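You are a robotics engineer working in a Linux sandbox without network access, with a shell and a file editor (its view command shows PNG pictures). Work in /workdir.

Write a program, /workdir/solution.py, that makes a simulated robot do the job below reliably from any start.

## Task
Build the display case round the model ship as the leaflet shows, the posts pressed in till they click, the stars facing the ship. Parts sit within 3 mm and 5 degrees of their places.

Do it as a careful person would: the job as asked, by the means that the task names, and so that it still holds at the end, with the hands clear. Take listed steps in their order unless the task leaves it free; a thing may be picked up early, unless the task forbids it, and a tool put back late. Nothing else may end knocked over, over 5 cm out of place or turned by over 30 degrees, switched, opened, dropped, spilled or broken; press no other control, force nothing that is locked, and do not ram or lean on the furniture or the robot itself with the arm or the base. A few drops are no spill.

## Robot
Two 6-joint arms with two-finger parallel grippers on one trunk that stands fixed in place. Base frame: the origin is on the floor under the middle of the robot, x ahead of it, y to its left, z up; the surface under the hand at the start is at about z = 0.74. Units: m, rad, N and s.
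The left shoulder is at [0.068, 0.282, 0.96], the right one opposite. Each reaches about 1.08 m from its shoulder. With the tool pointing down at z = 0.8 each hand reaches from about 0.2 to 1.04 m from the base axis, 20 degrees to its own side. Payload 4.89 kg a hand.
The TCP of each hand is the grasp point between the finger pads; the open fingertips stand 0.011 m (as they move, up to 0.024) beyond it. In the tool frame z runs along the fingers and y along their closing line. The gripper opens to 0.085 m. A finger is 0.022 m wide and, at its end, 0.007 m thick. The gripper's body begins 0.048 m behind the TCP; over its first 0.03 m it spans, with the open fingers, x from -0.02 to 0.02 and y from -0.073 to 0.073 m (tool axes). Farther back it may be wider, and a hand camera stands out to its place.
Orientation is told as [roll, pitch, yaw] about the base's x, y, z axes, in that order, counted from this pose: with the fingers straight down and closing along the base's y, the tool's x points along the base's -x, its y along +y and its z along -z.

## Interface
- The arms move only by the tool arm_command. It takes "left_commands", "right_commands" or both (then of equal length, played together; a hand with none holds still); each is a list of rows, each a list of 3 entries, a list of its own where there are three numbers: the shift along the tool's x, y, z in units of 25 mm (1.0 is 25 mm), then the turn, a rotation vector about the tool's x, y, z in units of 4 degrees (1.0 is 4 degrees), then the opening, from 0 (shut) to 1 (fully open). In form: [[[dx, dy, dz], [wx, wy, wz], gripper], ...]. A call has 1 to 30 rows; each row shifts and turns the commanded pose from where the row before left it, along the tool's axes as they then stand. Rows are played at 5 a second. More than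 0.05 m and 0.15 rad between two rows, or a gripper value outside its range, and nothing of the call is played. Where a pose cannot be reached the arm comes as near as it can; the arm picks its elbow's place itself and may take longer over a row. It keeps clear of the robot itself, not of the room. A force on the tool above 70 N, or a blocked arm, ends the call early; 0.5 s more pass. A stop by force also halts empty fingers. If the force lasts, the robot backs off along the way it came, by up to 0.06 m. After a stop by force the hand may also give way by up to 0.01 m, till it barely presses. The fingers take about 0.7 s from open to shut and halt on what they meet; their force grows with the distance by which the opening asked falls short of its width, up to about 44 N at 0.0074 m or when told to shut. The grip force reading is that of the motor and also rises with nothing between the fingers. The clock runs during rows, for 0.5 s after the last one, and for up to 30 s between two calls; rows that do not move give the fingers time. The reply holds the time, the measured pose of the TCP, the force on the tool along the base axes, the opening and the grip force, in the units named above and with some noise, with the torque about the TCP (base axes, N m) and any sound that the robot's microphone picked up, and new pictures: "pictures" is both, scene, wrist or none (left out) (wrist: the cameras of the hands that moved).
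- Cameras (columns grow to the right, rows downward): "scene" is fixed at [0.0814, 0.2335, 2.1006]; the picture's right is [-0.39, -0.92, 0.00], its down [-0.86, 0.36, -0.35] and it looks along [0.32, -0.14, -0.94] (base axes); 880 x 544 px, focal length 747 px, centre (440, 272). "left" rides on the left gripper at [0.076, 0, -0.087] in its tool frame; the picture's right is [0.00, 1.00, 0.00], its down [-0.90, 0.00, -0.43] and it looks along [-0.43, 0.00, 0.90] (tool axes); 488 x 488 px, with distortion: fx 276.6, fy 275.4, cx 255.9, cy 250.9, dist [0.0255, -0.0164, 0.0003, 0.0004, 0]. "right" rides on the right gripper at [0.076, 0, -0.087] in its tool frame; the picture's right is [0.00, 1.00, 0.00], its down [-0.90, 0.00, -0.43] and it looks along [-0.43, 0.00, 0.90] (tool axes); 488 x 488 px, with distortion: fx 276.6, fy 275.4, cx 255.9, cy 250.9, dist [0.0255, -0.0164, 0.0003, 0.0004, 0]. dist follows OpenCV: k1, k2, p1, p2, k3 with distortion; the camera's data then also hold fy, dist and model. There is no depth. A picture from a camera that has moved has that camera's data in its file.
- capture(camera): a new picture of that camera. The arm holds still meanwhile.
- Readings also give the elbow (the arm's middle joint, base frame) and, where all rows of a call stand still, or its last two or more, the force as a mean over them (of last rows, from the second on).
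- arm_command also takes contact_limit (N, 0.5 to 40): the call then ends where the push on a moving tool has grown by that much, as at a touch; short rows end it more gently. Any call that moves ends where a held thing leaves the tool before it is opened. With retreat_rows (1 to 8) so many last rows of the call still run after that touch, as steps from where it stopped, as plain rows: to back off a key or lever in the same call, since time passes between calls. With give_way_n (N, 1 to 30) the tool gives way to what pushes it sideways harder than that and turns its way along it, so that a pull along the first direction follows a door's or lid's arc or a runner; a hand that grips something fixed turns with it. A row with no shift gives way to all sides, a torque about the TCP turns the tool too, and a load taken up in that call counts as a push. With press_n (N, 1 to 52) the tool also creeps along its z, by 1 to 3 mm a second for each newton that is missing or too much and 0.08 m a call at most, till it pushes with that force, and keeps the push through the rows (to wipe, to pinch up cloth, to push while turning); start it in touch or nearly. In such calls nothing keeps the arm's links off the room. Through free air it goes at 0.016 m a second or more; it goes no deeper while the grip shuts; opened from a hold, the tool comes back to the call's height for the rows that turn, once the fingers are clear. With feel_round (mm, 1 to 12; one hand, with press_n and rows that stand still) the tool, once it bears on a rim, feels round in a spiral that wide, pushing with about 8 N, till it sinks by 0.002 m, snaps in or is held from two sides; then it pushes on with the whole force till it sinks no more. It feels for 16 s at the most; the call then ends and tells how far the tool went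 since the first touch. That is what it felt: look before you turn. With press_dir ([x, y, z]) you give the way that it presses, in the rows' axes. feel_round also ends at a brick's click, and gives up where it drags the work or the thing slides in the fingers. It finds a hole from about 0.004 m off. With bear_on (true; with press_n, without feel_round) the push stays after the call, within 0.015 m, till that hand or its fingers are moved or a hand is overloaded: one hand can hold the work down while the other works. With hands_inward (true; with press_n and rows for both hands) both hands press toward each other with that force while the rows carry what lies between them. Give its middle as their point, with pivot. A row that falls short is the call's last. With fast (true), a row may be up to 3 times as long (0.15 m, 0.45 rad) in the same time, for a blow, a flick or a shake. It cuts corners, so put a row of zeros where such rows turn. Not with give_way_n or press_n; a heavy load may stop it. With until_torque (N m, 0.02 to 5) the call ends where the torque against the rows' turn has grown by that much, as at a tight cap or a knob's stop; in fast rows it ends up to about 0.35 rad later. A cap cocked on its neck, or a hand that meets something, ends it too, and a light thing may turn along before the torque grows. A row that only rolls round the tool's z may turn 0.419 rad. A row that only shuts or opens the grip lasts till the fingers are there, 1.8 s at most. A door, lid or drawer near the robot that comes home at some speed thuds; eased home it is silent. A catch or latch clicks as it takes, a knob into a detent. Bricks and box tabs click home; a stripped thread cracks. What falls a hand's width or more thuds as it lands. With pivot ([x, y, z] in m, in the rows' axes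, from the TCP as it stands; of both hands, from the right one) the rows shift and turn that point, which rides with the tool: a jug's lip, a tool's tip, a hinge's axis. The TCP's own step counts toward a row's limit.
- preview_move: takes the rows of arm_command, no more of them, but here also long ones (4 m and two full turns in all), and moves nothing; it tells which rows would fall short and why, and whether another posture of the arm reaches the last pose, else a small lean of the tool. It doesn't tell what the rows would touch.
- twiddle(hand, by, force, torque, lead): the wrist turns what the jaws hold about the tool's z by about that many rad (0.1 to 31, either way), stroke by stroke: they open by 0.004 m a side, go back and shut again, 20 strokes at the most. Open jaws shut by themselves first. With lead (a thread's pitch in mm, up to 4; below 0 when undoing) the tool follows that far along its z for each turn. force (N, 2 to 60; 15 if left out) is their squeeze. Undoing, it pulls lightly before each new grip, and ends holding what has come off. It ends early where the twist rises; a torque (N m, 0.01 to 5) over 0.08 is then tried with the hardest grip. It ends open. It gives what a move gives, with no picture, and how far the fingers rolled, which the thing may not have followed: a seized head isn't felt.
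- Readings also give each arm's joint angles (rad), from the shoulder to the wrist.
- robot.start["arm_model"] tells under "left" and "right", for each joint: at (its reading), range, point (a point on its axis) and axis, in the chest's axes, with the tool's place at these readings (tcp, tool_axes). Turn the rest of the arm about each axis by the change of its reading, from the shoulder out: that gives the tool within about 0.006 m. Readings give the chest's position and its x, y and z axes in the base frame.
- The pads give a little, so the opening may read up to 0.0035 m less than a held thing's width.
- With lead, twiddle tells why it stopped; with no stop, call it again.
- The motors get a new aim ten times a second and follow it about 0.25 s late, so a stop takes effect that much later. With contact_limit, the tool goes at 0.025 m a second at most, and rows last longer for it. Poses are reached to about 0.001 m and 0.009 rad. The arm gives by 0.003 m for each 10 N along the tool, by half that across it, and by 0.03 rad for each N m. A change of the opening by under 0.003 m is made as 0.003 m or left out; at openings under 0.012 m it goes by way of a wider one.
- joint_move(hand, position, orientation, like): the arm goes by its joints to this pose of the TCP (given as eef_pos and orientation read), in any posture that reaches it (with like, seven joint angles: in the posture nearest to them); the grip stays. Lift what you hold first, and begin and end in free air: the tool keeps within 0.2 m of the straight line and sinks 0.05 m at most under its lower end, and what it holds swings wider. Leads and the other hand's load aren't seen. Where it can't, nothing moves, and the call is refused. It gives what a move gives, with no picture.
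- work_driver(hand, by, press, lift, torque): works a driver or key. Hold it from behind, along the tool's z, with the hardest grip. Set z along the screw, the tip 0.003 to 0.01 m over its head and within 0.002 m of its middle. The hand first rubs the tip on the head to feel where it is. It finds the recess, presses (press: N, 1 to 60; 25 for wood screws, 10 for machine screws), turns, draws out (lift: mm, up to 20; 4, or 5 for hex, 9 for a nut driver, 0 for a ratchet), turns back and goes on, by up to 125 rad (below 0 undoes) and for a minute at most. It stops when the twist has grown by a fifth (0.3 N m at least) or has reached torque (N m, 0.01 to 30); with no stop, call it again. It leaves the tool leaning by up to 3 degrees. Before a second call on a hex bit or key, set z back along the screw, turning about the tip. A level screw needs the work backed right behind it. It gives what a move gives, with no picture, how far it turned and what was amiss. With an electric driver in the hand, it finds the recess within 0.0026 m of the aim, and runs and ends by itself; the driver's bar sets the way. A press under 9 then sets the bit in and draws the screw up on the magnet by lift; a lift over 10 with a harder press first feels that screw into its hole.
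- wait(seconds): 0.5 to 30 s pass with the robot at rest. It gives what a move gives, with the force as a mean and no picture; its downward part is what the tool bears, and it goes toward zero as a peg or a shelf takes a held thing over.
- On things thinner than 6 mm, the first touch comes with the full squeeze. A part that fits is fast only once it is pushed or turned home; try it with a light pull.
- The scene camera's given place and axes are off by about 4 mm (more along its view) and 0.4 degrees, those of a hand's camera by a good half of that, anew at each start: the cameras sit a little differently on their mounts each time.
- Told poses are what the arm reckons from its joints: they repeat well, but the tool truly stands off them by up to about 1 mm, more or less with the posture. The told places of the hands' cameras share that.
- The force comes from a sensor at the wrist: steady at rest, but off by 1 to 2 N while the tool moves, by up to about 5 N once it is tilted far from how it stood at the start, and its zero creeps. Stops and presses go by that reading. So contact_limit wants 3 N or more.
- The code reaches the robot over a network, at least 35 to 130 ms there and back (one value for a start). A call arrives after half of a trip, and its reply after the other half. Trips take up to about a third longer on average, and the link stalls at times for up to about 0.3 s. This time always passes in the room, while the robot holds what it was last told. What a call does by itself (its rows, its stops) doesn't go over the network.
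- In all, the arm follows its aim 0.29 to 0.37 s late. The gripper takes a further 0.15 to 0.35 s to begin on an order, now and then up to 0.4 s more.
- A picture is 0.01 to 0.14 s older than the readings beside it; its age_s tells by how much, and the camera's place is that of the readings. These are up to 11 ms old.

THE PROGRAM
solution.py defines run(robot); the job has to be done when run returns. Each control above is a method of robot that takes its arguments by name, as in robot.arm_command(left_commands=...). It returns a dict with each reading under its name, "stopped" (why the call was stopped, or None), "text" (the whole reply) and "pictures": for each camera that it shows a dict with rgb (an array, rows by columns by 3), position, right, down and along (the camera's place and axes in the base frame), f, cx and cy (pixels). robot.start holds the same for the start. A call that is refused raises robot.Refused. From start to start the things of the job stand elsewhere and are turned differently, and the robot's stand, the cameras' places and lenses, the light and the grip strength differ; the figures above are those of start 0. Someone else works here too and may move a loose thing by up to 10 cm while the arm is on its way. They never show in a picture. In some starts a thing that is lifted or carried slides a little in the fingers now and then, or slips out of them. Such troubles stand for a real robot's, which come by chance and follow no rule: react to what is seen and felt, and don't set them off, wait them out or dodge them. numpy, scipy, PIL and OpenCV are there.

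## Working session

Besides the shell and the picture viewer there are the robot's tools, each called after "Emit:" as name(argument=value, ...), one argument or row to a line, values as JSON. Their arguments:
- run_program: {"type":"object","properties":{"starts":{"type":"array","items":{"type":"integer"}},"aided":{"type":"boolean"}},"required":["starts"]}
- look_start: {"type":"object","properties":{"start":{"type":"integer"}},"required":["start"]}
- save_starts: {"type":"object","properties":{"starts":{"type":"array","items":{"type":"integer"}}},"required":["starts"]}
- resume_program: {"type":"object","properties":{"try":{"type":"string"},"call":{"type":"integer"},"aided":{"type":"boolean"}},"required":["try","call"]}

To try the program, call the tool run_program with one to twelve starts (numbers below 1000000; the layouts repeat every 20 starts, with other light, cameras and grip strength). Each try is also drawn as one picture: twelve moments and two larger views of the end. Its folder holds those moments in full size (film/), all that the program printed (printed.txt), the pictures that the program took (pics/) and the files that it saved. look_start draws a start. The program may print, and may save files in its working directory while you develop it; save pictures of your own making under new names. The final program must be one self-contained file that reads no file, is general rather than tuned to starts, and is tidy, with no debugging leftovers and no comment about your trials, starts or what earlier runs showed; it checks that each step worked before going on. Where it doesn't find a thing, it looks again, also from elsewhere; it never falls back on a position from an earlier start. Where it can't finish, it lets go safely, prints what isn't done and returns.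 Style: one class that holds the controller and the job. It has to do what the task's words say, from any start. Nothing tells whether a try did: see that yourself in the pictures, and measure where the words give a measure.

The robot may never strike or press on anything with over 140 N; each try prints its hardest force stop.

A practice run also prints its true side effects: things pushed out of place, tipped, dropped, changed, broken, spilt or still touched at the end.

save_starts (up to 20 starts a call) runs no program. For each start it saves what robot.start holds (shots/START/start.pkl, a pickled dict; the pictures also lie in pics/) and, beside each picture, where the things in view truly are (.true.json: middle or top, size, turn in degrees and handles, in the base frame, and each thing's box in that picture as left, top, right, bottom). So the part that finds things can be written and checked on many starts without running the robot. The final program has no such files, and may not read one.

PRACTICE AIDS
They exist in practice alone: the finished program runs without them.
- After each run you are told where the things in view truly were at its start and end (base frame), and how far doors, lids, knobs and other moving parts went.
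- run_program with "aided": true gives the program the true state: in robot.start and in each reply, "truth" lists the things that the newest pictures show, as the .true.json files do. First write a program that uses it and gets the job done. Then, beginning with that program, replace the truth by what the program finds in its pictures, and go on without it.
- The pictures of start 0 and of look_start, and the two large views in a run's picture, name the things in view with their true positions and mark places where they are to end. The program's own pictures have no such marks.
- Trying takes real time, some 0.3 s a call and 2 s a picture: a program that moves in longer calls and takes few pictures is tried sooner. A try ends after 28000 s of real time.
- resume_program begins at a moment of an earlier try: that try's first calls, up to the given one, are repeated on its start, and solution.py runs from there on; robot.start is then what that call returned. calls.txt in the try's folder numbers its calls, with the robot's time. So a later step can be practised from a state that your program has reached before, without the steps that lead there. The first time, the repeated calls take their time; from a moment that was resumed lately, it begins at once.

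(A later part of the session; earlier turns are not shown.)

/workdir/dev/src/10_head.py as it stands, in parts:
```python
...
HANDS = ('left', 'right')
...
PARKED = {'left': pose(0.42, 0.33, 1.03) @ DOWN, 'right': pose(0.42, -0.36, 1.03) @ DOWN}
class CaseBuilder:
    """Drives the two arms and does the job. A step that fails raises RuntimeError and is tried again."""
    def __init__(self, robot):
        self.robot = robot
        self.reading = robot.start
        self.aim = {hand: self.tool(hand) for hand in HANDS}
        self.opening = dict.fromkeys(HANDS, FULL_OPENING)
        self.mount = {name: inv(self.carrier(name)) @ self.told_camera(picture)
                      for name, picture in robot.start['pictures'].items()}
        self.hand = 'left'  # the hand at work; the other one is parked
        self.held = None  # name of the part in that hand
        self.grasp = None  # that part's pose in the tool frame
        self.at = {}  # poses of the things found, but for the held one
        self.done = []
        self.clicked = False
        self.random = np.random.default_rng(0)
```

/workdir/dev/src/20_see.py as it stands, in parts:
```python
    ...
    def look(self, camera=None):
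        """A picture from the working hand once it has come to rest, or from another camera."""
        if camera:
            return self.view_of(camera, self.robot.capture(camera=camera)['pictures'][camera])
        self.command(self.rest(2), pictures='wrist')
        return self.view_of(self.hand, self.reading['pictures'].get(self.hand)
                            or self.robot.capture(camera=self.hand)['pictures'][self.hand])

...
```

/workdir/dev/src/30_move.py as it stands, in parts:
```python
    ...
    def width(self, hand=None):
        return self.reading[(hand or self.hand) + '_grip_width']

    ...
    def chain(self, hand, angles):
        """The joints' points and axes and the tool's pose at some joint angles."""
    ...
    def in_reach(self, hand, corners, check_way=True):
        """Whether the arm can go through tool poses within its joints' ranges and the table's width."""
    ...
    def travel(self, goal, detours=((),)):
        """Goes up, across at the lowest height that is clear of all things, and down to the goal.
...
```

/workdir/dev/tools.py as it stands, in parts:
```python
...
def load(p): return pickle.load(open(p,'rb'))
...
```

View /workdir/start0/pics/000_scene.png

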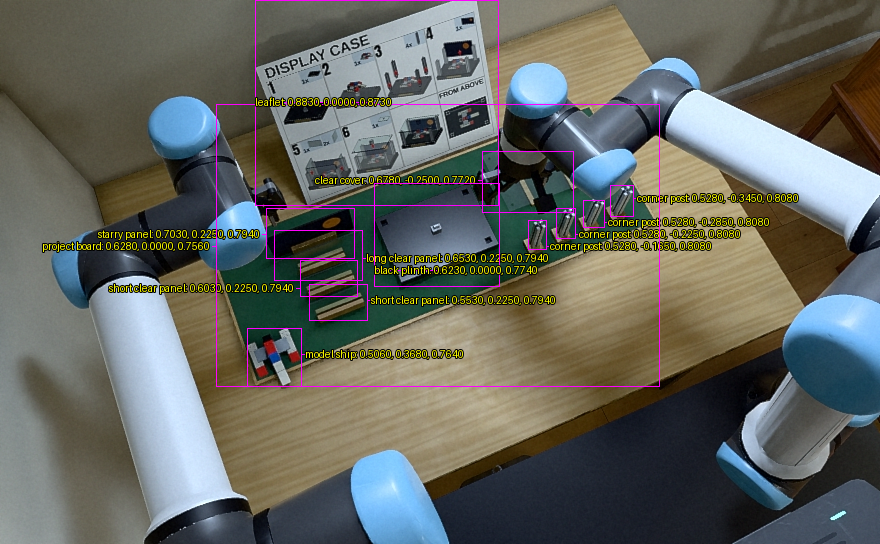

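```bash
cd /workdir; cat dev/geo.py; cat dev/tools.py; ls runs runs/008_start1; ls shots/0 shots/0/pics; python3 -c "
import pickle
d=pickle.load(open('shots/0/start.pkl','rb'))
for k,v in d.items():
    if k=='pictures':
        for c,p in v.items(): print(c,{a:(b if a!='rgb' else b.shape) for a,b in p.items()})
    elif k=='text': pass
    else: print(k,str(v)[:900])
"
```

```text
import numpy as np, cv2, pickle, json
def proj(c,P):
    P=np.asarray(P,float); d=P-c['position']
    z=d@c['along']; x=d@c['right']/z; y=d@c['down']/z
    if 'dist' in c:
        k1,k2,p1,p2,k3=c['dist']; r2=x*x+y*y; k=1+k1*r2+k2*r2**2+k3*r2**3
        x,y=x*k+2*p1*x*y+p2*(r2+2*x*x), y*k+p1*(r2+2*y*y)+2*p2*x*y
    return np.stack([c['f']*x+c['cx'],c.get('fy',c['f'])*y+c['cy']],-1)
def ray(c,uv):
    uv=np.asarray(uv,float).reshape(-1,1,2)
    K=np.array([[c['f'],0,c['cx']],[0,c.get('fy',c['f']),c['cy']],[0,0,1]])
    n=cv2.undistortPoints(uv,K,np.array(c.get('dist',np.zeros(5)),float)).reshape(-1,2)
    return n[:,:1]*c['right']+n[:,1:]*c['down']+c['along']
def onplane(c,uv,z,n=(0,0,1)):
    d=ray(c,uv); n=np.array(n,float)
    return c['position']+d*((z-c['position']@n)/(d@n))[:,None]
def rect(c,o,u,v,w,h,res,interp=cv2.INTER_CUBIC):
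    a,b=np.meshgrid((np.arange(int(w/res))+.5)*res-w/2,(np.arange(int(h/res))+.5)*res-h/2)
    P=np.array(o)+a[...,None]*np.array(u)+b[...,None]*np.array(v)
    m=proj(c,P).astype(np.float32)
    return cv2.remap(c['rgb'],m[...,0],m[...,1],interp)
def gam(im,g): return ((im/255.)**g*255).astype(np.uint8)
def save(n,im): cv2.imwrite('/workdir/pics/'+n+'.png',np.ascontiguousarray(im[...,::-1]) if im.ndim==3 else im)
def load(p): return pickle.load(open(p,'rb'))
def truth(s):
    T={}
    for c in ['scene','left','right']:
        for t in json.load(open(f'/workdir/shots/{s}/pics/000_{c}.true.json'))['things']:
            T.setdefault(t['name'],t)
    return T
def grid(ims,n):
    ims=list(ims)
    while len(ims)%n: ims.append(np.zeros_like(ims[0]))
    return np.vstack([np.hstack(ims[i:i+n]) for i in range(0,len(ims),n)])
def zoom(im,f): return cv2.resize(im,None,fx=f,fy=f,interpolation=cv2.INTER_CUBIC)
def show(d,names,f=1.3,g=0.7,n=3,out='a'):
    save(out,grid([zoom(gam(load(f'{d}/{k}.pkl')['rgb'][::-1,::-1],g),f) for k in names],n))
def ruled(c,o,u,v,w,h,res,g=0.7,step=0.01):
    im=np.ascontiguousarray(gam(rect(c,o,u,v,w,h,res),g)); H,W=im.shape[:2]; ov=im.copy()
    for k in range(-60,61):
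        x=int(round((k*step+w/2)/res-.5)); y=int(round((k*step+h/2)/res-.5))
        if 0<=x<W:
            cv2.line(ov,(x,0),(x,H),(255,0,255),1); cv2.putText(im,f'{k*step*1000:.0f}',(x+2,12),0,0.4,(255,255,0),1)
        if 0<=y<H:
            cv2.line(ov,(0,y),(W,y),(255,0,255),1); cv2.putText(im,f'{k*step*1000:.0f}',(2,y-2),0,0.4,(255,255,0),1)
    return cv2.addWeighted(im,0.75,ov,0.25,0)
from vis import *
import pickle
from geo import save, grid, gam
R0=np.diag([-1.,1.,-1.])
def load(p): return pickle.load(open(p,'rb'))
def tool_of(last,h):
    T=np.eye(4); T[:3,:3]=Rotation.from_euler('xyz',last[h+'_orientation']).as_matrix()@R0; T[:3,3]=last[h+'_eef_pos']; return T
def getview(V,path):
    d=load(path); last=d['last']
    if 'dist' not in d:
        v=V.make_view('scene',d)
    else:
        h=min(('left','right'),key=lambda h:np.linalg.norm(np.subtract(last[h+'_eef_pos'],d['position'])))
        v=V.make_view(h,d,tool_of(last,h),last[h+'_grip_width'])
    v['truth']=d.get('truth'); return v
def tr(v,name): return [t for t in v['truth'] if t['name']==name]
def overlay(V,v,items,f=2,g=0.7,screens=(),crop=None,res=True,faint=12):
    im=cv2.resize(gam(v['rgb'],g),None,fx=f,fy=f,interpolation=cv2.INTER_CUBIC); allp=[]
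    P=lambda p:tuple(np.rint(((p+0.5)*f-0.5)*16).astype(int))
    for shape,T in items:
        e=V.edges(v,shape,T,screens,T,4)
        if e is None: continue
        miss,h=V.peaks(e['sharp'],1.0); allp.append(e['uv'])
        for uv,t,m,hh in zip(e['uv'],e['tangent'],miss,h):
            c=(0,255,0) if abs(m)<0.5 and hh>faint/2 else (255,255,0) if abs(m)<1 and hh>faint/2 else (255,0,255)
            cv2.line(im,P(uv-0.45*t),P(uv+0.45*t),c,1,cv2.LINE_AA,4)
    if crop and allp:
        p=np.concatenate(allp); c=(p.min(0)+p.max(0))/2*f; M=np.float32([[1,0,crop[0]/2-c[0]],[0,1,crop[1]/2-c[1]]]).round()
        im=cv2.warpAffine(im,M,crop)
    return im[::-1,::-1] if v['name']!='scene' else im
def fmt(a): return ' '.join(f'{x:6.2f}' for x in a)
def tw(T): return twist_of(T)/np.repeat([MM,DEG],3)
GREEN=np.array([[-1.],[2.],[-1.]])
PLO=model(marks=[[(72,102,-1.5),(-72,102,-1.5),(-72,-102,-1.5),(72,-102,-1.5)]]); PLO['channels']=GREEN
class Run:
    def __init__(s,d):
        s.d=d; s.V=V=Vision(); s.M={}; s.off={}; s.P={}
        for h in ('left','right'):
            vs=[getview(V,f'{d}/cal_{h}{i}.pkl') for i in range(4)]
            s.M[h]=M=inv(vs[0]['tool'])@vs[0]['told']
            for v in vs: v['told']=v['tool']@M
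            t=tr(vs[0],'black plinth')[0]; T0=pose(t['centre'][0],t['centre'][1],0.773)
            T,q=V.fit(PLO,T0,vs,(1,1,1,0,0,.5),mount_spread=(2,2,6,.3,.3,.3),faint=6)
            T,q=V.fit(PLO,T,vs,(2,2,2,0.1,0.1,1),mount_spread=(2,2,3,.3,.3,.3),faint=6); s.q=q
            s.off[h]=T[:3,3]-T0[:3,3]; s.P[h]=T; s.board=T0[:3,3]+[0.005,0,-0.024]
    def view(s,n):
        v=getview(s.V,f'{s.d}/{n}.pkl')
        if v['name']!='scene': v['told']=v['tool']@s.M[v['name']]
        return v
    def cam(s,v):
        C=s.V.camera(v); return dict(rgb=v['rgb'].astype(np.uint8),position=C[:3,3]-s.off.get(v['name'],0),right=C[:3,0],down=C[:3,1],along=C[:3,2],f=v['focal'][0],fy=v['focal'][1],cx=v['centre'][0],cy=v['centre'][1],dist=v['dist'])
runs:
002_start2
003_start0
004_start0
005_start0
006_start0
007_start0
008_start1
008_start14
008_start16
008_start2
008_start7
008_start9

runs/008_start1:
cal_left0.pkl
cal_left1.pkl
cal_left2.pkl
cal_left3.pkl
cal_right0.pkl
cal_right1.pkl
cal_right2.pkl
cal_right3.pkl
calls.txt
cover_done.pkl
cover_held.pkl
cover_over.pkl
cover_pre.pkl
film
film.png
panel_held0.pkl
panel_held1.pkl
panel_held2.pkl
panel_held3.pkl
panel_over0.pkl
panel_over1.pkl
panel_over2.pkl
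panel_over3.pkl
panel_pre0.pkl
panel_pre1.pkl
panel_pre2.pkl
panel_pre3.pkl
panels_done.pkl
pics
post_held0.pkl
post_held1.pkl
post_held2.pkl
post_held3.pkl
post_over0.pkl
post_over1.pkl
post_over2.pkl
post_over3.pkl
post_pre0.pkl
post_pre1.pkl
post_pre2.pkl
post_pre3.pkl
posts_done.pkl
printed.txt
scene0.pkl
scene1.pkl
ship_done.pkl
ship_held0.pkl
ship_hi0.pkl
ship_lo0.pkl
ship_over.pkl
solution.py
shots/0:
pics
start.pkl

shots/0/pics:
000_left.json
000_left.png
000_left.true.json
000_right.json
000_right.png
000_right.true.json
000_scene.json
000_scene.png
000_scene.true.json
stopped None
t 0.0
left_eef_pos [0.6116, 0.3174, 1.0831]
left_orientation [0.0, 0.0, 0.0]
left_wrist_force [0.0, 0.0, 0.0]
left_wrist_torque [0.0, 0.0, 0.0]
left_grip_width 0.0853
left_gripper_force 0.1
left_joint angles [-0.058, 0.134, 0.0, 1.581, 1.716, 1.571, -0.058]
left_elbow [0.117, 0.416, 1.381]
right_eef_pos [0.5491, -0.111, 0.9962]
right_orientation [0.0, 0.003, -0.002]
right_wrist_force [0.0, 0.0, 0.0]
right_wrist_torque [0.0, 0.0, 0.0]
right_grip_width 0.0853
right_gripper_force 0.0
right_joint angles [0.33, 0.227, 0.0, 1.696, 1.922, 1.571, 0.33]
right_elbow [0.1481, -0.3822, 1.374]
chest position [-0.0, -0.0001, 0.96]
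chest axes [[1.0, -0.0002, 0.0], [0.0002, 1.0, 0.0], [0.0, 0.0, 1.0]]
scene {'position': array([0.0814, 0.2335, 2.1006]), 'right': array([-0.3876, -0.9218,  0.    ]), 'down': array([-0.8629,  0.3628, -0.3519]), 'along': array([ 0.3243, -0.1364, -0.9361]), 'f': 747.3, 'cx': 440.0, 'cy': 272.0, 'age_s': 0.094, 'rgb': (544, 880, 3)}
right {'position': array([ 0.4739, -0.1101,  1.0837]), 'right': array([ 3.e-04,  1.e+00, -4.e-04]), 'down': array([ 9.038e-01, -1.000e-04,  4.280e-01]), 'along': array([ 4.280e-01, -5.000e-04, -9.038e-01]), 'f': 276.6, 'cx': 255.9, 'cy': 250.9, 'fy': 275.4, 'dist': array([ 0.0255, -0.0164,  0.0003,  0.0004,  0.    ]), 'model': 'radial', 'age_s': 0.078, 'rgb': (488, 488, 3)}
left {'position': array([0.5365, 0.3183, 1.1704]), 'right': array([-1.e-04,  1.e+00, -8.e-04]), 'down': array([9.022e-01, 4.000e-04, 4.312e-01]), 'along': array([ 4.312e-01, -6.000e-04, -9.022e-01]), 'f': 276.6, 'cx': 255.9, 'cy': 250.9, 'fy': 275.4, 'dist': array([ 0.0255, -0.0164,  0.0003,  0.0004,  0.    ]), 'model': 'radial', 'age_s': 0.081, 'rgb': (488, 488, 3)}
arm_model {'left': {'at': [-0.0576, 0.13387, 0.0, 1.58057, 1.71496, 1.57027, -0.05812], 'range': [[-2.96706, 2.96706], [-1.65806, 1.95477], [0.0, 0.0], [0.03491, 2.86234], [-1.15192, 4.76475], [-2.96706, 2.96706], [-3.05433, 3.05433]], 'point': [[0.06, 0.42, 0.0], [0.068, 0.2822, 0.0], [0.068, 0.2822, 0.0], [0.1171, 0.4163, 0.4212], [0.5044, 0.4386, 0.3651], [0.5117, 0.3118, 0.3651], [0.6116, 0.3176, 0.2651]], 'axis': [[0.0, 0.0, -1.0], [-0.0576, 0.9983, 0.0], [0.0, 0.0, 0.0], [-0.0576, 0.9983, 0.0], [0.0576, -0.9983, 0.0], [0.9983, 0.0576, 0.0005], [-0.0006, 0.0006, 1.0]], 'slides': [False, False, False, False, False, False, False], 'tcp': [0.6117, 0.3175, 0.1231], 'tool_axes': [[-1.0, 0.0005, -0.0006], [0.0005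, 1.0, -0.0006], [0.0006, -0.0006, -1.0]]}, 'right': {'at': [0.32969, 0.22724, 0.0, 1.69663, 1.92126, 1.5701, 0.33057], 'range': [[-2.96706, 2.96706], [-1.65806, 1.95477], [0.0, 0.0], [0.03
```

```bash
cd /workdir; sed -i 's/^        self.done = \[\]$/        self.lost = set()  # those that have left the fingers and have to be searched for\n        self.done = []/' dev/src/10_head.py
cat > dev/build.sh <<'EOF'
#!/bin/bash
# usage: build.sh [dev tail files...]  -> solution.py ; always also dev/prog.py (plain)
cd /workdir
python3 - "$@" <<'P'
import sys,glob
parts=[open(f).read().rstrip('\n') for f in sorted(glob.glob('dev/src/*.py'))]
src='\n\n'.join(parts)+'\n'
open('dev/prog.py','w').write(src)
if sys.argv[1:]!=['-']:
    open('solution.py','w').write(src+''.join('\n\n'+open(f).read() for f in sys.argv[1:]))
P
EOF
chmod +x dev/build.sh
cat > dev/w_log.py <<'EOF'
import pickle, time, traceback
class Logged(CaseBuilder):
    def __init__(s, robot):
        s.n = 0; s.truth = {}; s.tag = 'v'
        super().__init__(robot); s.note(robot.start)
    def note(s, r):
        for t in r.get('truth', []): t['seen'] = s.n
        new = r.get('truth', [])
        for n in {t['name'] for t in new}:
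            L = s.truth.setdefault(n, []); mx = {'corner post': 4, 'short clear panel': 2}.get(n, 1); N = [t for t in new if t['name'] == n]
            for t in N:
                if len(L) < mx and all(norm(np.subtract(o['centre'], t['centre'])) > 0.02 for o in L): L.append(dict(t))
            free, used = set(range(len(L))), set()
            for d, i, j in sorted((norm(np.subtract(o['centre'], t['centre'])), i, j) for i, o in enumerate(L) for j, t in enumerate(N)):
                if i in free and j not in used: free.remove(i); used.add(j); L[i].update(N[j])
    def view_of(s, camera, picture):
        v = super().view_of(camera, picture); s.n += 1; v['n'] = s.n
        d = {k: x for k, x in v.items() if k not in ('rgb', 'screens')}
        d.update(rgb=picture['rgb'], mount=dict(s.mount), at=dict(s.at), held=s.held, grasp=s.grasp, hand=s.hand, width=s.width(camera) if camera in HANDS else 0,
                 truth=[dict(t) for L in s.truth.values() for t in L], t=s.reading['t'])
        pickle.dump(d, open(f'{s.tag}{s.n:03d}.pkl', 'wb')); return v
class Tap:
    def __init__(s, robot): s.robot = robot; s.owner = None; s.calls = 0
    def __getattr__(s, k):
        f = getattr(s.robot, k)
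        if k in ('start', 'Refused'): return f
        def g(**kw):
            r = f(**kw); s.calls += 1
            if s.owner: s.owner.note(r)
            return r
        return g
EOF
cat > dev/w_collect.py <<'EOF'
def run(robot):
    tap = Tap(robot); c = Logged(tap); tap.owner = c
    t=time.time(); c.use('right'); c.travel(PARKED['right']); print(time.time()-t)
    for cam in ('scene','left','right'): c.look(cam)
    pickle.dump({k:v for k,v in robot.start.items() if k!='pictures'},open('start.pkl','wb'))
    print(c.reading['t'])
EOF
dev/build.sh dev/w_log.py dev/w_collect.py; python3 -c "
import solution,pickle,numpy as np
for s in range(20):
    d=pickle.load(open(f'shots/{s}/start.pkl','rb')); print(s,d['left_eef_pos'],d['right_eef_pos'],d['left_orientation'],d['chest position'])
class R: start=d
c=solution.CaseBuilder(R); print(c.chain('left',np.array(d['left_joint angles']))[2].round(3), c.in_reach('left',[solution.PARKED['left']]))
"
```

```text
0 [0.6116, 0.3174, 1.0831] [0.5491, -0.111, 0.9962] [0.0, 0.0, 0.0] [-0.0, -0.0001, 0.96]
1 [0.6107, 0.3766, 1.0369] [0.6592, -0.1804, 1.0299] [0.0, 0.0, 0.0] [-0.0001, 0.0001, 0.9601]
2 [0.6181, 0.3174, 1.0929] [0.6265, -0.2557, 1.0203] [0.0, 0.0, 0.0] [0.0001, 0.0002, 0.9601]
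3 [0.5063, 0.2411, 1.028] [0.6033, -0.1579, 1.0364] [0.0, 0.0, 0.0] [-0.0001, 0.0, 0.96]
4 [0.5838, 0.3046, 1.0673] [0.527, -0.1918, 1.0478] [0.0, 0.0, 0.0] [0.0001, 0.0001, 0.9598]
5 [0.4924, 0.2666, 1.1024] [0.5567, -0.2074, 1.0981] [0.0, 0.002, 0.002] [0.0001, -0.0, 0.96]
6 [0.6194, 0.2926, 1.0659] [0.6492, -0.1909, 0.9959] [0.0, 0.0, 0.0] [-0.0, 0.0, 0.9599]
7 [0.6025, 0.2253, 1.0089] [0.5128, -0.2262, 1.0621] [0.0, 0.0, 0.0] [-0.0, -0.0002, 0.96]
8 [0.603, 0.2831, 1.0405] [0.5955, -0.1467, 1.0282] [0.0, 0.0, 0.0] [-0.0001, -0.0001, 0.96]
9 [0.6005, 0.3579, 1.0078] [0.5395, -0.1511, 1.0664] [0.0, 0.0, 0.0] [-0.0001, 0.0001, 0.9601]
10 [0.5595, 0.3539, 1.0198] [0.6119, -0.2396, 1.049] [0.0, 0.0, 0.0] [-0.0, -0.0001, 0.9601]
11 [0.5118, 0.2289, 1.1006] [0.5473, -0.1209, 1.088] [0.0, 0.0, 0.0] [0.0, 0.0, 0.9601]
12 [0.5961, 0.3872, 1.0392] [0.6099, -0.1388, 1.095] [0.0, 0.0, 0.0] [-0.0001, 0.0001, 0.96]
13 [0.5933, 0.3852, 1.0384] [0.6026, -0.1513, 1.0168] [0.0, 0.0, 0.0] [-0.0, 0.0002, 0.9601]
14 [0.5594, 0.3373, 1.0371] [0.6077, -0.2024, 1.0481] [0.0, 0.0, 0.0] [0.0001, 0.0, 0.9601]
15 [0.6221, 0.2955, 1.0823] [0.652, -0.2227, 1.0413] [0.0, 0.002, 0.0] [0.0001, -0.0001, 0.9599]
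16 [0.4637, 0.315, 1.0948] [0.6297, -0.2204, 1.0463] [0.0, 0.0, 0.0] [-0.0, 0.0001, 0.96]
17 [0.5956, 0.3424, 1.022] [0.5297, -0.1824, 1.0838] [0.0, 0.0, 0.0] [0.0, 0.0002, 0.96]
18 [0.4978, 0.3295, 1.0812] [0.6419, -0.2667, 1.0974] [0.0, 0.0, 0.0] [-0.0001, 0.0001, 0.96]
19 [0.5441, 0.3217, 1.0196] [0.6184, -0.1733, 1.0614] [0.0, 0.002, -0.002] [0.0001, 0.0, 0.9599]
[[-1.     0.002 -0.002  0.544]
 [ 0.002  1.     0.002  0.321]
 [ 0.002  0.002 -1.     1.02 ]
 [ 0.     0.     0.     1.   ]] True
```

Emit:
run_program(
  starts=[20,21,22,23,24,25,26,27,28,29],
  aided=true,
)

```text
start 20: the program ran to its end; ended at 6 s after 5 calls; force stops 0; side effects: none; picture: runs/009_start20/film.png
truly, at the start (base frame, m): model ship middle [0.506, 0.368, 0.764], turned -177.0 degrees; short clear panel middle [0.553, 0.225, 0.794], turned -90.0 degrees; short clear panel middle [0.603, 0.225, 0.794], turned -90.0 degrees; long clear panel middle [0.653, 0.225, 0.794], turned -90.0 degrees; starry panel middle [0.703, 0.225, 0.794], turned -90.0 degrees; clear cover middle [0.678, -0.25, 0.772], turned -90.0 degrees; corner post middle [0.528, -0.165, 0.808], turned -90.0 degrees; corner post middle [0.528, -0.225, 0.808], turned -90.0 degrees; corner post middle [0.528, -0.285, 0.808], turned -90.0 degrees; corner post middle [0.528, -0.345, 0.808], turned -90.0 degrees; black plinth middle [0.623, 0.0, 0.774], turned -90.0 degrees; project board middle [0.628, 0.0, 0.756], turned -90.0 degrees; leaflet middle [0.883, 0.0, 0.873], turned -90.0 degrees
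truly, at the end (base frame, m): model ship middle [0.506, 0.368, 0.764], turned -177.0 degrees; short clear panel middle [0.553, 0.225, 0.794], turned -90.0 degrees; short clear panel middle [0.603, 0.225, 0.794], turned -90.0 degrees; long clear panel middle [0.653, 0.225, 0.794], turned -90.0 degrees; starry panel middle [0.703, 0.225, 0.794], turned -90.0 degrees; clear cover middle [0.678, -0.25, 0.772], turned -90.0 degrees; corner post middle [0.528, -0.165, 0.808], turned -90.0 degrees; corner post middle [0.528, -0.225, 0.808], turned -90.0 degrees; corner post middle [0.528, -0.285, 0.808], turned -90.0 degrees; corner post middle [0.528, -0.345, 0.808], turned -90.0 degrees
4.10184645652771
6.0

start 21: the program ran to its end; ended at 6 s after 5 calls; force stops 0; side effects: none; picture: runs/009_start21/film.png
truly, at the start (base frame, m): model ship middle [0.663, 0.347, 0.764], turned 82.0 degrees; short clear panel middle [0.703, 0.225, 0.794], turned -90.0 degrees; short clear panel middle [0.753, 0.225, 0.794], turned -90.0 degrees; long clear panel middle [0.803, 0.225, 0.794], turned -90.0 degrees; starry panel middle [0.853, 0.225, 0.794], turned -90.0 degrees; clear cover middle [0.828, -0.25, 0.772], turned -90.0 degrees; corner post middle [0.678, -0.165, 0.808], turned -90.0 degrees; corner post middle [0.678, -0.225, 0.808], turned -90.0 degrees; corner post middle [0.678, -0.285, 0.808], turned -90.0 degrees; corner post middle [0.678, -0.345, 0.808], turned -90.0 degrees; black plinth middle [0.773, 0.0, 0.774], turned -90.0 degrees; project board middle [0.778, 0.0, 0.756], turned -90.0 degrees
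truly, at the end (base frame, m): model ship middle [0.663, 0.347, 0.764], turned 82.0 degrees; short clear panel middle [0.703, 0.225, 0.794], turned -90.0 degrees; short clear panel middle [0.753, 0.225, 0.794], turned -90.0 degrees; long clear panel middle [0.803, 0.225, 0.794], turned -90.0 degrees; starry panel middle [0.853, 0.225, 0.794], turned -90.0 degrees; clear cover middle [0.828, -0.25, 0.772], turned -90.0 degrees; corner post middle [0.678, -0.165, 0.808], turned -90.0 degrees; corner post middle [0.678, -0.225, 0.808], turned -90.0 degrees; corner post middle [0.678, -0.285, 0.808], turned -90.0 degrees; corner post middle [0.678, -0.345, 0.808], turned -90.0 degrees
4.111465215682983
5.8

start 22: the program ran to its end; ended at 6 s after 5 calls; force stops 0; side effects: none; picture: runs/009_start22/film.png
truly, at the start (base frame, m): model ship middle [0.513, 0.022, 0.755], turned 159.0 degrees; short clear panel middle [0.653, 0.225, 0.794], turned -90.0 degrees; short clear panel middle [0.703, 0.225, 0.794], turned -90.0 degrees; long clear panel middle [0.753, 0.225, 0.794], turned -90.0 degrees; starry panel middle [0.803, 0.225, 0.794], turned -90.0 degrees; clear cover middle [0.778, -0.25, 0.772], turned -90.0 degrees; corner post middle [0.628, -0.165, 0.808], turned -90.0 degrees; corner post middle [0.628, -0.225, 0.808], turned -90.0 degrees; corner post middle [0.628, -0.285, 0.808], turned -90.0 degrees; corner post middle [0.628, -0.345, 0.808], turned -90.0 degrees; black plinth middle [0.723, 0.0, 0.774], turned -90.0 degrees; project board middle [0.728, 0.0, 0.756], turned -90.0 degrees
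truly, at the end (base frame, m): model ship middle [0.513, 0.022, 0.755], turned 159.0 degrees; short clear panel middle [0.653, 0.225, 0.794], turned -90.0 degrees; short clear panel middle [0.703, 0.225, 0.794], turned -90.0 degrees; long clear panel middle [0.753, 0.225, 0.794], turned -90.0 degrees; starry panel middle [0.803, 0.225, 0.794], turned -90.0 degrees; clear cover middle [0.778, -0.25, 0.772], turned -90.0 degrees; corner post middle [0.628, -0.165, 0.808], turned -90.0 degrees; corner post middle [0.628, -0.225, 0.808], turned -90.0 degrees; corner post middle [0.628, -0.285, 0.808], turned -90.0 degrees; corner post middle [0.628, -0.345, 0.808], turned -90.0 degrees
3.8270652294158936
5.8

start 23: the program ran to its end; ended at 6 s after 5 calls; force stops 0; side effects: none; picture: runs/009_start23/film.png
truly, at the start (base frame, m): model ship middle [0.631, 0.439, 0.761], turned 156.0 degrees; short clear panel middle [0.553, 0.225, 0.794], turned -90.0 degrees; short clear panel middle [0.603, 0.225, 0.794], turned -90.0 degrees; long clear panel middle [0.653, 0.225, 0.794], turned -90.0 degrees; starry panel middle [0.703, 0.225, 0.794], turned -90.0 degrees; clear cover middle [0.678, -0.25, 0.772], turned -90.0 degrees; corner post middle [0.528, -0.165, 0.808], turned -90.0 degrees; corner post middle [0.528, -0.225, 0.808], turned -90.0 degrees; corner post middle [0.528, -0.285, 0.808], turned -90.0 degrees; corner post middle [0.528, -0.345, 0.808], turned -90.0 degrees; black plinth middle [0.623, 0.0, 0.774], turned -90.0 degrees; project board middle [0.628, 0.0, 0.756], turned -90.0 degrees; leaflet middle [0.883, 0.0, 0.873], turned -90.0 degrees
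truly, at the end (base frame, m): model ship middle [0.631, 0.439, 0.761], turned 156.0 degrees; short clear panel middle [0.553, 0.225, 0.794], turned -90.0 degrees; short clear panel middle [0.603, 0.225, 0.794], turned -90.0 degrees; long clear panel middle [0.653, 0.225, 0.794], turned -90.0 degrees; starry panel middle [0.703, 0.225, 0.794], turned -90.0 degrees; clear cover middle [0.678, -0.25, 0.772], turned -90.0 degrees; corner post middle [0.528, -0.165, 0.808], turned -90.0 degrees; corner post middle [0.528, -0.225, 0.808], turned -90.0 degrees; corner post middle [0.528, -0.285, 0.808], turned -90.0 degrees; corner post middle [0.528, -0.345, 0.808], turned -90.0 degrees
4.271165132522583
5.7

start 24: the program ran to its end; ended at 5 s after 5 calls; force stops 0; side effects: none; picture: runs/009_start24/film.png
truly, at the start (base frame, m): model ship middle [0.824, 0.42, 0.764], turned 102.0 degrees; short clear panel middle [0.653, 0.225, 0.794], turned -90.0 degrees; short clear panel middle [0.703, 0.225, 0.794], turned -90.0 degrees; long clear panel middle [0.753, 0.225, 0.794], turned -90.0 degrees; starry panel middle [0.803, 0.225, 0.794], turned -90.0 degrees; clear cover middle [0.778, -0.25, 0.772], turned -90.0 degrees; corner post middle [0.628, -0.165, 0.808], turned -90.0 degrees; corner post middle [0.628, -0.225, 0.808], turned -90.0 degrees; corner post middle [0.628, -0.285, 0.808], turned -90.0 degrees; corner post middle [0.628, -0.345, 0.808], turned -90.0 degrees; black plinth middle [0.723, 0.0, 0.774], turned -90.0 degrees; project board middle [0.728, 0.0, 0.756], turned -90.0 degrees; leaflet middle [0.983, 0.0, 0.873], turned -90.0 degrees
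truly, at the end (base frame, m): model ship middle [0.824, 0.42, 0.764], turned 102.0 degrees; short clear panel middle [0.653, 0.225, 0.794], turned -90.0 degrees; short clear panel middle [0.703, 0.225, 0.794], turned -90.0 degrees; long clear panel middle [0.753, 0.225, 0.794], turned -90.0 degrees; starry panel middle [0.803, 0.225, 0.794], turned -90.0 degrees; clear cover middle [0.778, -0.25, 0.772], turned -90.0 degrees; corner post middle [0.628, -0.165, 0.808], turned -90.0 degrees; corner post middle [0.628, -0.225, 0.808], turned -90.0 degrees; corner post middle [0.628, -0.285, 0.808], turned -90.0 degrees; corner post middle [0.628, -0.345, 0.808], turned -90.0 degrees
3.44551420211792
5.1

start 25: the program ran to its end; ended at 6 s after 5 calls; force stops 0; side effects: none; picture: runs/009_start25/film.png
truly, at the start (base frame, m): model ship middle [0.896, 0.464, 0.755], turned 56.0 degrees; short clear panel middle [0.653, 0.225, 0.794], turned -90.0 degrees; short clear panel middle [0.703, 0.225, 0.794], turned -90.0 degrees; long clear panel middle [0.753, 0.225, 0.794], turned -90.0 degrees; starry panel middle [0.803, 0.225, 0.794], turned -90.0 degrees; clear cover middle [0.778, -0.25, 0.772], turned -90.0 degrees; corner post middle [0.628, -0.165, 0.808], turned -90.0 degrees; corner post middle [0.628, -0.225, 0.808], turned -90.0 degrees; corner post middle [0.628, -0.285, 0.808], turned -90.0 degrees; corner post middle [0.628, -0.345, 0.808], turned -90.0 degrees; black plinth middle [0.723, 0.0, 0.774], turned -90.0 degrees; project board middle [0.728, 0.0, 0.756], turned -90.0 degrees
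truly, at the end (base frame, m): model ship middle [0.896, 0.464, 0.755], turned 56.0 degrees; short clear panel middle [0.653, 0.225, 0.794], turned -90.0 degrees; short clear panel middle [0.703, 0.225, 0.794], turned -90.0 degrees; long clear panel middle [0.753, 0.225, 0.794], turned -90.0 degrees; starry panel middle [0.803, 0.225, 0.794], turned -90.0 degrees; clear cover middle [0.778, -0.25, 0.772], turned -90.0 degrees; corner post middle [0.628, -0.165, 0.808], turned -90.0 degrees; corner post middle [0.628, -0.225, 0.808], turned -90.0 degrees; corner post middle [0.628, -0.285, 0.808], turned -90.0 degrees; corner post middle [0.628, -0.345, 0.808], turned -90.0 degrees
3.97463059425354
5.5

start 26: the program ran to its end; ended at 6 s after 5 calls; force stops 0; side effects: none; picture: runs/009_start26/film.png
truly, at the start (base frame, m): model ship middle [0.628, 0.311, 0.764], turned 152.0 degrees; short clear panel middle [0.703, 0.225, 0.794], turned -90.0 degrees; short clear panel middle [0.753, 0.225, 0.794], turned -90.0 degrees; long clear panel middle [0.803, 0.225, 0.794], turned -90.0 degrees; starry panel middle [0.853, 0.225, 0.794], turned -90.0 degrees; clear cover middle [0.828, -0.25, 0.772], turned -90.0 degrees; corner post middle [0.678, -0.165, 0.808], turned -90.0 degrees; corner post middle [0.678, -0.225, 0.808], turned -90.0 degrees; corner post middle [0.678, -0.285, 0.808], turned -90.0 degrees; corner post middle [0.678, -0.345, 0.808], turned -90.0 degrees; black plinth middle [0.773, 0.0, 0.774], turned -90.0 degrees; project board middle [0.778, 0.0, 0.756], turned -90.0 degrees
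truly, at the end (base frame, m): model ship middle [0.628, 0.311, 0.764], turned 152.0 degrees; short clear panel middle [0.703, 0.225, 0.794], turned -90.0 degrees; short clear panel middle [0.753, 0.225, 0.794], turned -90.0 degrees; long clear panel middle [0.803, 0.225, 0.794], turned -90.0 degrees; starry panel middle [0.853, 0.225, 0.794], turned -90.0 degrees; clear cover middle [0.828, -0.25, 0.772], turned -90.0 degrees; corner post middle [0.678, -0.165, 0.808], turned -90.0 degrees; corner post middle [0.678, -0.225, 0.808], turned -90.0 degrees; corner post middle [0.678, -0.285, 0.808], turned -90.0 degrees; corner post middle [0.678, -0.345, 0.808], turned -90.0 degrees
3.7427120208740234
5.7

start 27: the program ran to its end; ended at 6 s after 5 calls; force stops 0; side effects: none; picture: runs/009_start27/film.png
truly, at the start (base frame, m): model ship middle [0.622, 0.092, 0.764], turned -134.0 degrees; short clear panel middle [0.703, 0.225, 0.794], turned -90.0 degrees; short clear panel middle [0.753, 0.225, 0.794], turned -90.0 degrees; long clear panel middle [0.803, 0.225, 0.794], turned -90.0 degrees; starry panel middle [0.853, 0.225, 0.794], turned -90.0 degrees; clear cover middle [0.828, -0.25, 0.772], turned -90.0 degrees; corner post middle [0.678, -0.165, 0.808], turned -90.0 degrees; corner post middle [0.678, -0.225, 0.808], turned -90.0 degrees; corner post middle [0.678, -0.285, 0.808], turned -90.0 degrees; corner post middle [0.678, -0.345, 0.808], turned -90.0 degrees; black plinth middle [0.773, 0.0, 0.774], turned -90.0 degrees; project board middle [0.778, 0.0, 0.756], turned -90.0 degrees
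truly, at the end (base frame, m): model ship middle [0.622, 0.092, 0.764], turned -134.0 degrees; short clear panel middle [0.703, 0.225, 0.794], turned -90.0 degrees; short clear panel middle [0.753, 0.225, 0.794], turned -90.0 degrees; long clear panel middle [0.803, 0.225, 0.794], turned -90.0 degrees; starry panel middle [0.853, 0.225, 0.794], turned -90.0 degrees; clear cover middle [0.828, -0.25, 0.772], turned -90.0 degrees; corner post middle [0.678, -0.165, 0.808], turned -90.0 degrees; corner post middle [0.678, -0.225, 0.808], turned -90.0 degrees; corner post middle [0.678, -0.285, 0.808], turned -90.0 degrees; corner post middle [0.678, -0.345, 0.808], turned -90.0 degrees
3.691920280456543
5.6

start 28: the program ran to its end; ended at 6 s after 5 calls; force stops 0; side effects: none; picture: runs/009_start28/film.png
truly, at the start (base frame, m): model ship middle [0.683, 0.43, 0.764], turned 69.0 degrees; short clear panel middle [0.603, 0.225, 0.794], turned -90.0 degrees; short clear panel middle [0.653, 0.225, 0.794], turned -90.0 degrees; long clear panel middle [0.703, 0.225, 0.794], turned -90.0 degrees; starry panel middle [0.753, 0.225, 0.794], turned -90.0 degrees; clear cover middle [0.728, -0.25, 0.772], turned -90.0 degrees; corner post middle [0.578, -0.165, 0.808], turned -90.0 degrees; corner post middle [0.578, -0.225, 0.808], turned -90.0 degrees; corner post middle [0.578, -0.285, 0.808], turned -90.0 degrees; corner post middle [0.578, -0.345, 0.808], turned -90.0 degrees; black plinth middle [0.673, 0.0, 0.774], turned -90.0 degrees; project board middle [0.678, 0.0, 0.756], turned -90.0 degrees; leaflet middle [0.933, 0.0, 0.873], turned -90.0 degrees
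truly, at the end (base frame, m): model ship middle [0.683, 0.43, 0.764], turned 69.0 degrees; short clear panel middle [0.603, 0.225, 0.794], turned -90.0 degrees; short clear panel middle [0.653, 0.225, 0.794], turned -90.0 degrees; long clear panel middle [0.703, 0.225, 0.794], turned -90.0 degrees; starry panel middle [0.753, 0.225, 0.794], turned -90.0 degrees; clear cover middle [0.728, -0.25, 0.772], turned -90.0 degrees; corner post middle [0.578, -0.165, 0.808], turned -90.0 degrees; corner post middle [0.578, -0.225, 0.808], turned -90.0 degrees; corner post middle [0.578, -0.285, 0.808], turned -90.0 degrees; corner post middle [0.578, -0.345, 0.808], turned -90.0 degrees
3.2025506496429443
5.0

start 29: the program ran to its end; ended at 6 s after 5 calls; force stops 0; side effects: none; picture: runs/009_start29/film.png
truly, at the start (base frame, m): model ship middle [0.698, 0.379, 0.764], turned -13.0 degrees; short clear panel middle [0.703, 0.225, 0.794], turned -90.0 degrees; short clear panel middle [0.753, 0.225, 0.794], turned -90.0 degrees; long clear panel middle [0.803, 0.225, 0.794], turned -90.0 degrees; starry panel middle [0.853, 0.225, 0.794], turned -90.0 degrees; clear cover middle [0.828, -0.25, 0.772], turned -90.0 degrees; corner post middle [0.678, -0.165, 0.808], turned -90.0 degrees; corner post middle [0.678, -0.225, 0.808], turned -90.0 degrees; corner post middle [0.678, -0.285, 0.808], turned -90.0 degrees; corner post middle [0.678, -0.345, 0.808], turned -90.0 degrees; black plinth middle [0.773, 0.0, 0.774], turned -90.0 degrees; project board middle [0.778, 0.0, 0.756], turned -90.0 degrees
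truly, at the end (base frame, m): model ship middle [0.698, 0.379, 0.764], turned -13.0 degrees; short clear panel middle [0.703, 0.225, 0.794], turned -90.0 degrees; short clear panel middle [0.753, 0.225, 0.794], turned -90.0 degrees; long clear panel middle [0.803, 0.225, 0.794], turned -90.0 degrees; starry panel middle [0.853, 0.225, 0.794], turned -90.0 degrees; clear cover middle [0.828, -0.25, 0.772], turned -90.0 degrees; corner post middle [0.678, -0.165, 0.808], turned -90.0 degrees; corner post middle [0.678, -0.225, 0.808], turned -90.0 degrees; corner post middle [0.678, -0.285, 0.808], turned -90.0 degrees; corner post middle [0.678, -0.345, 0.808], turned -90.0 degrees
4.18906831741333
5.8
```

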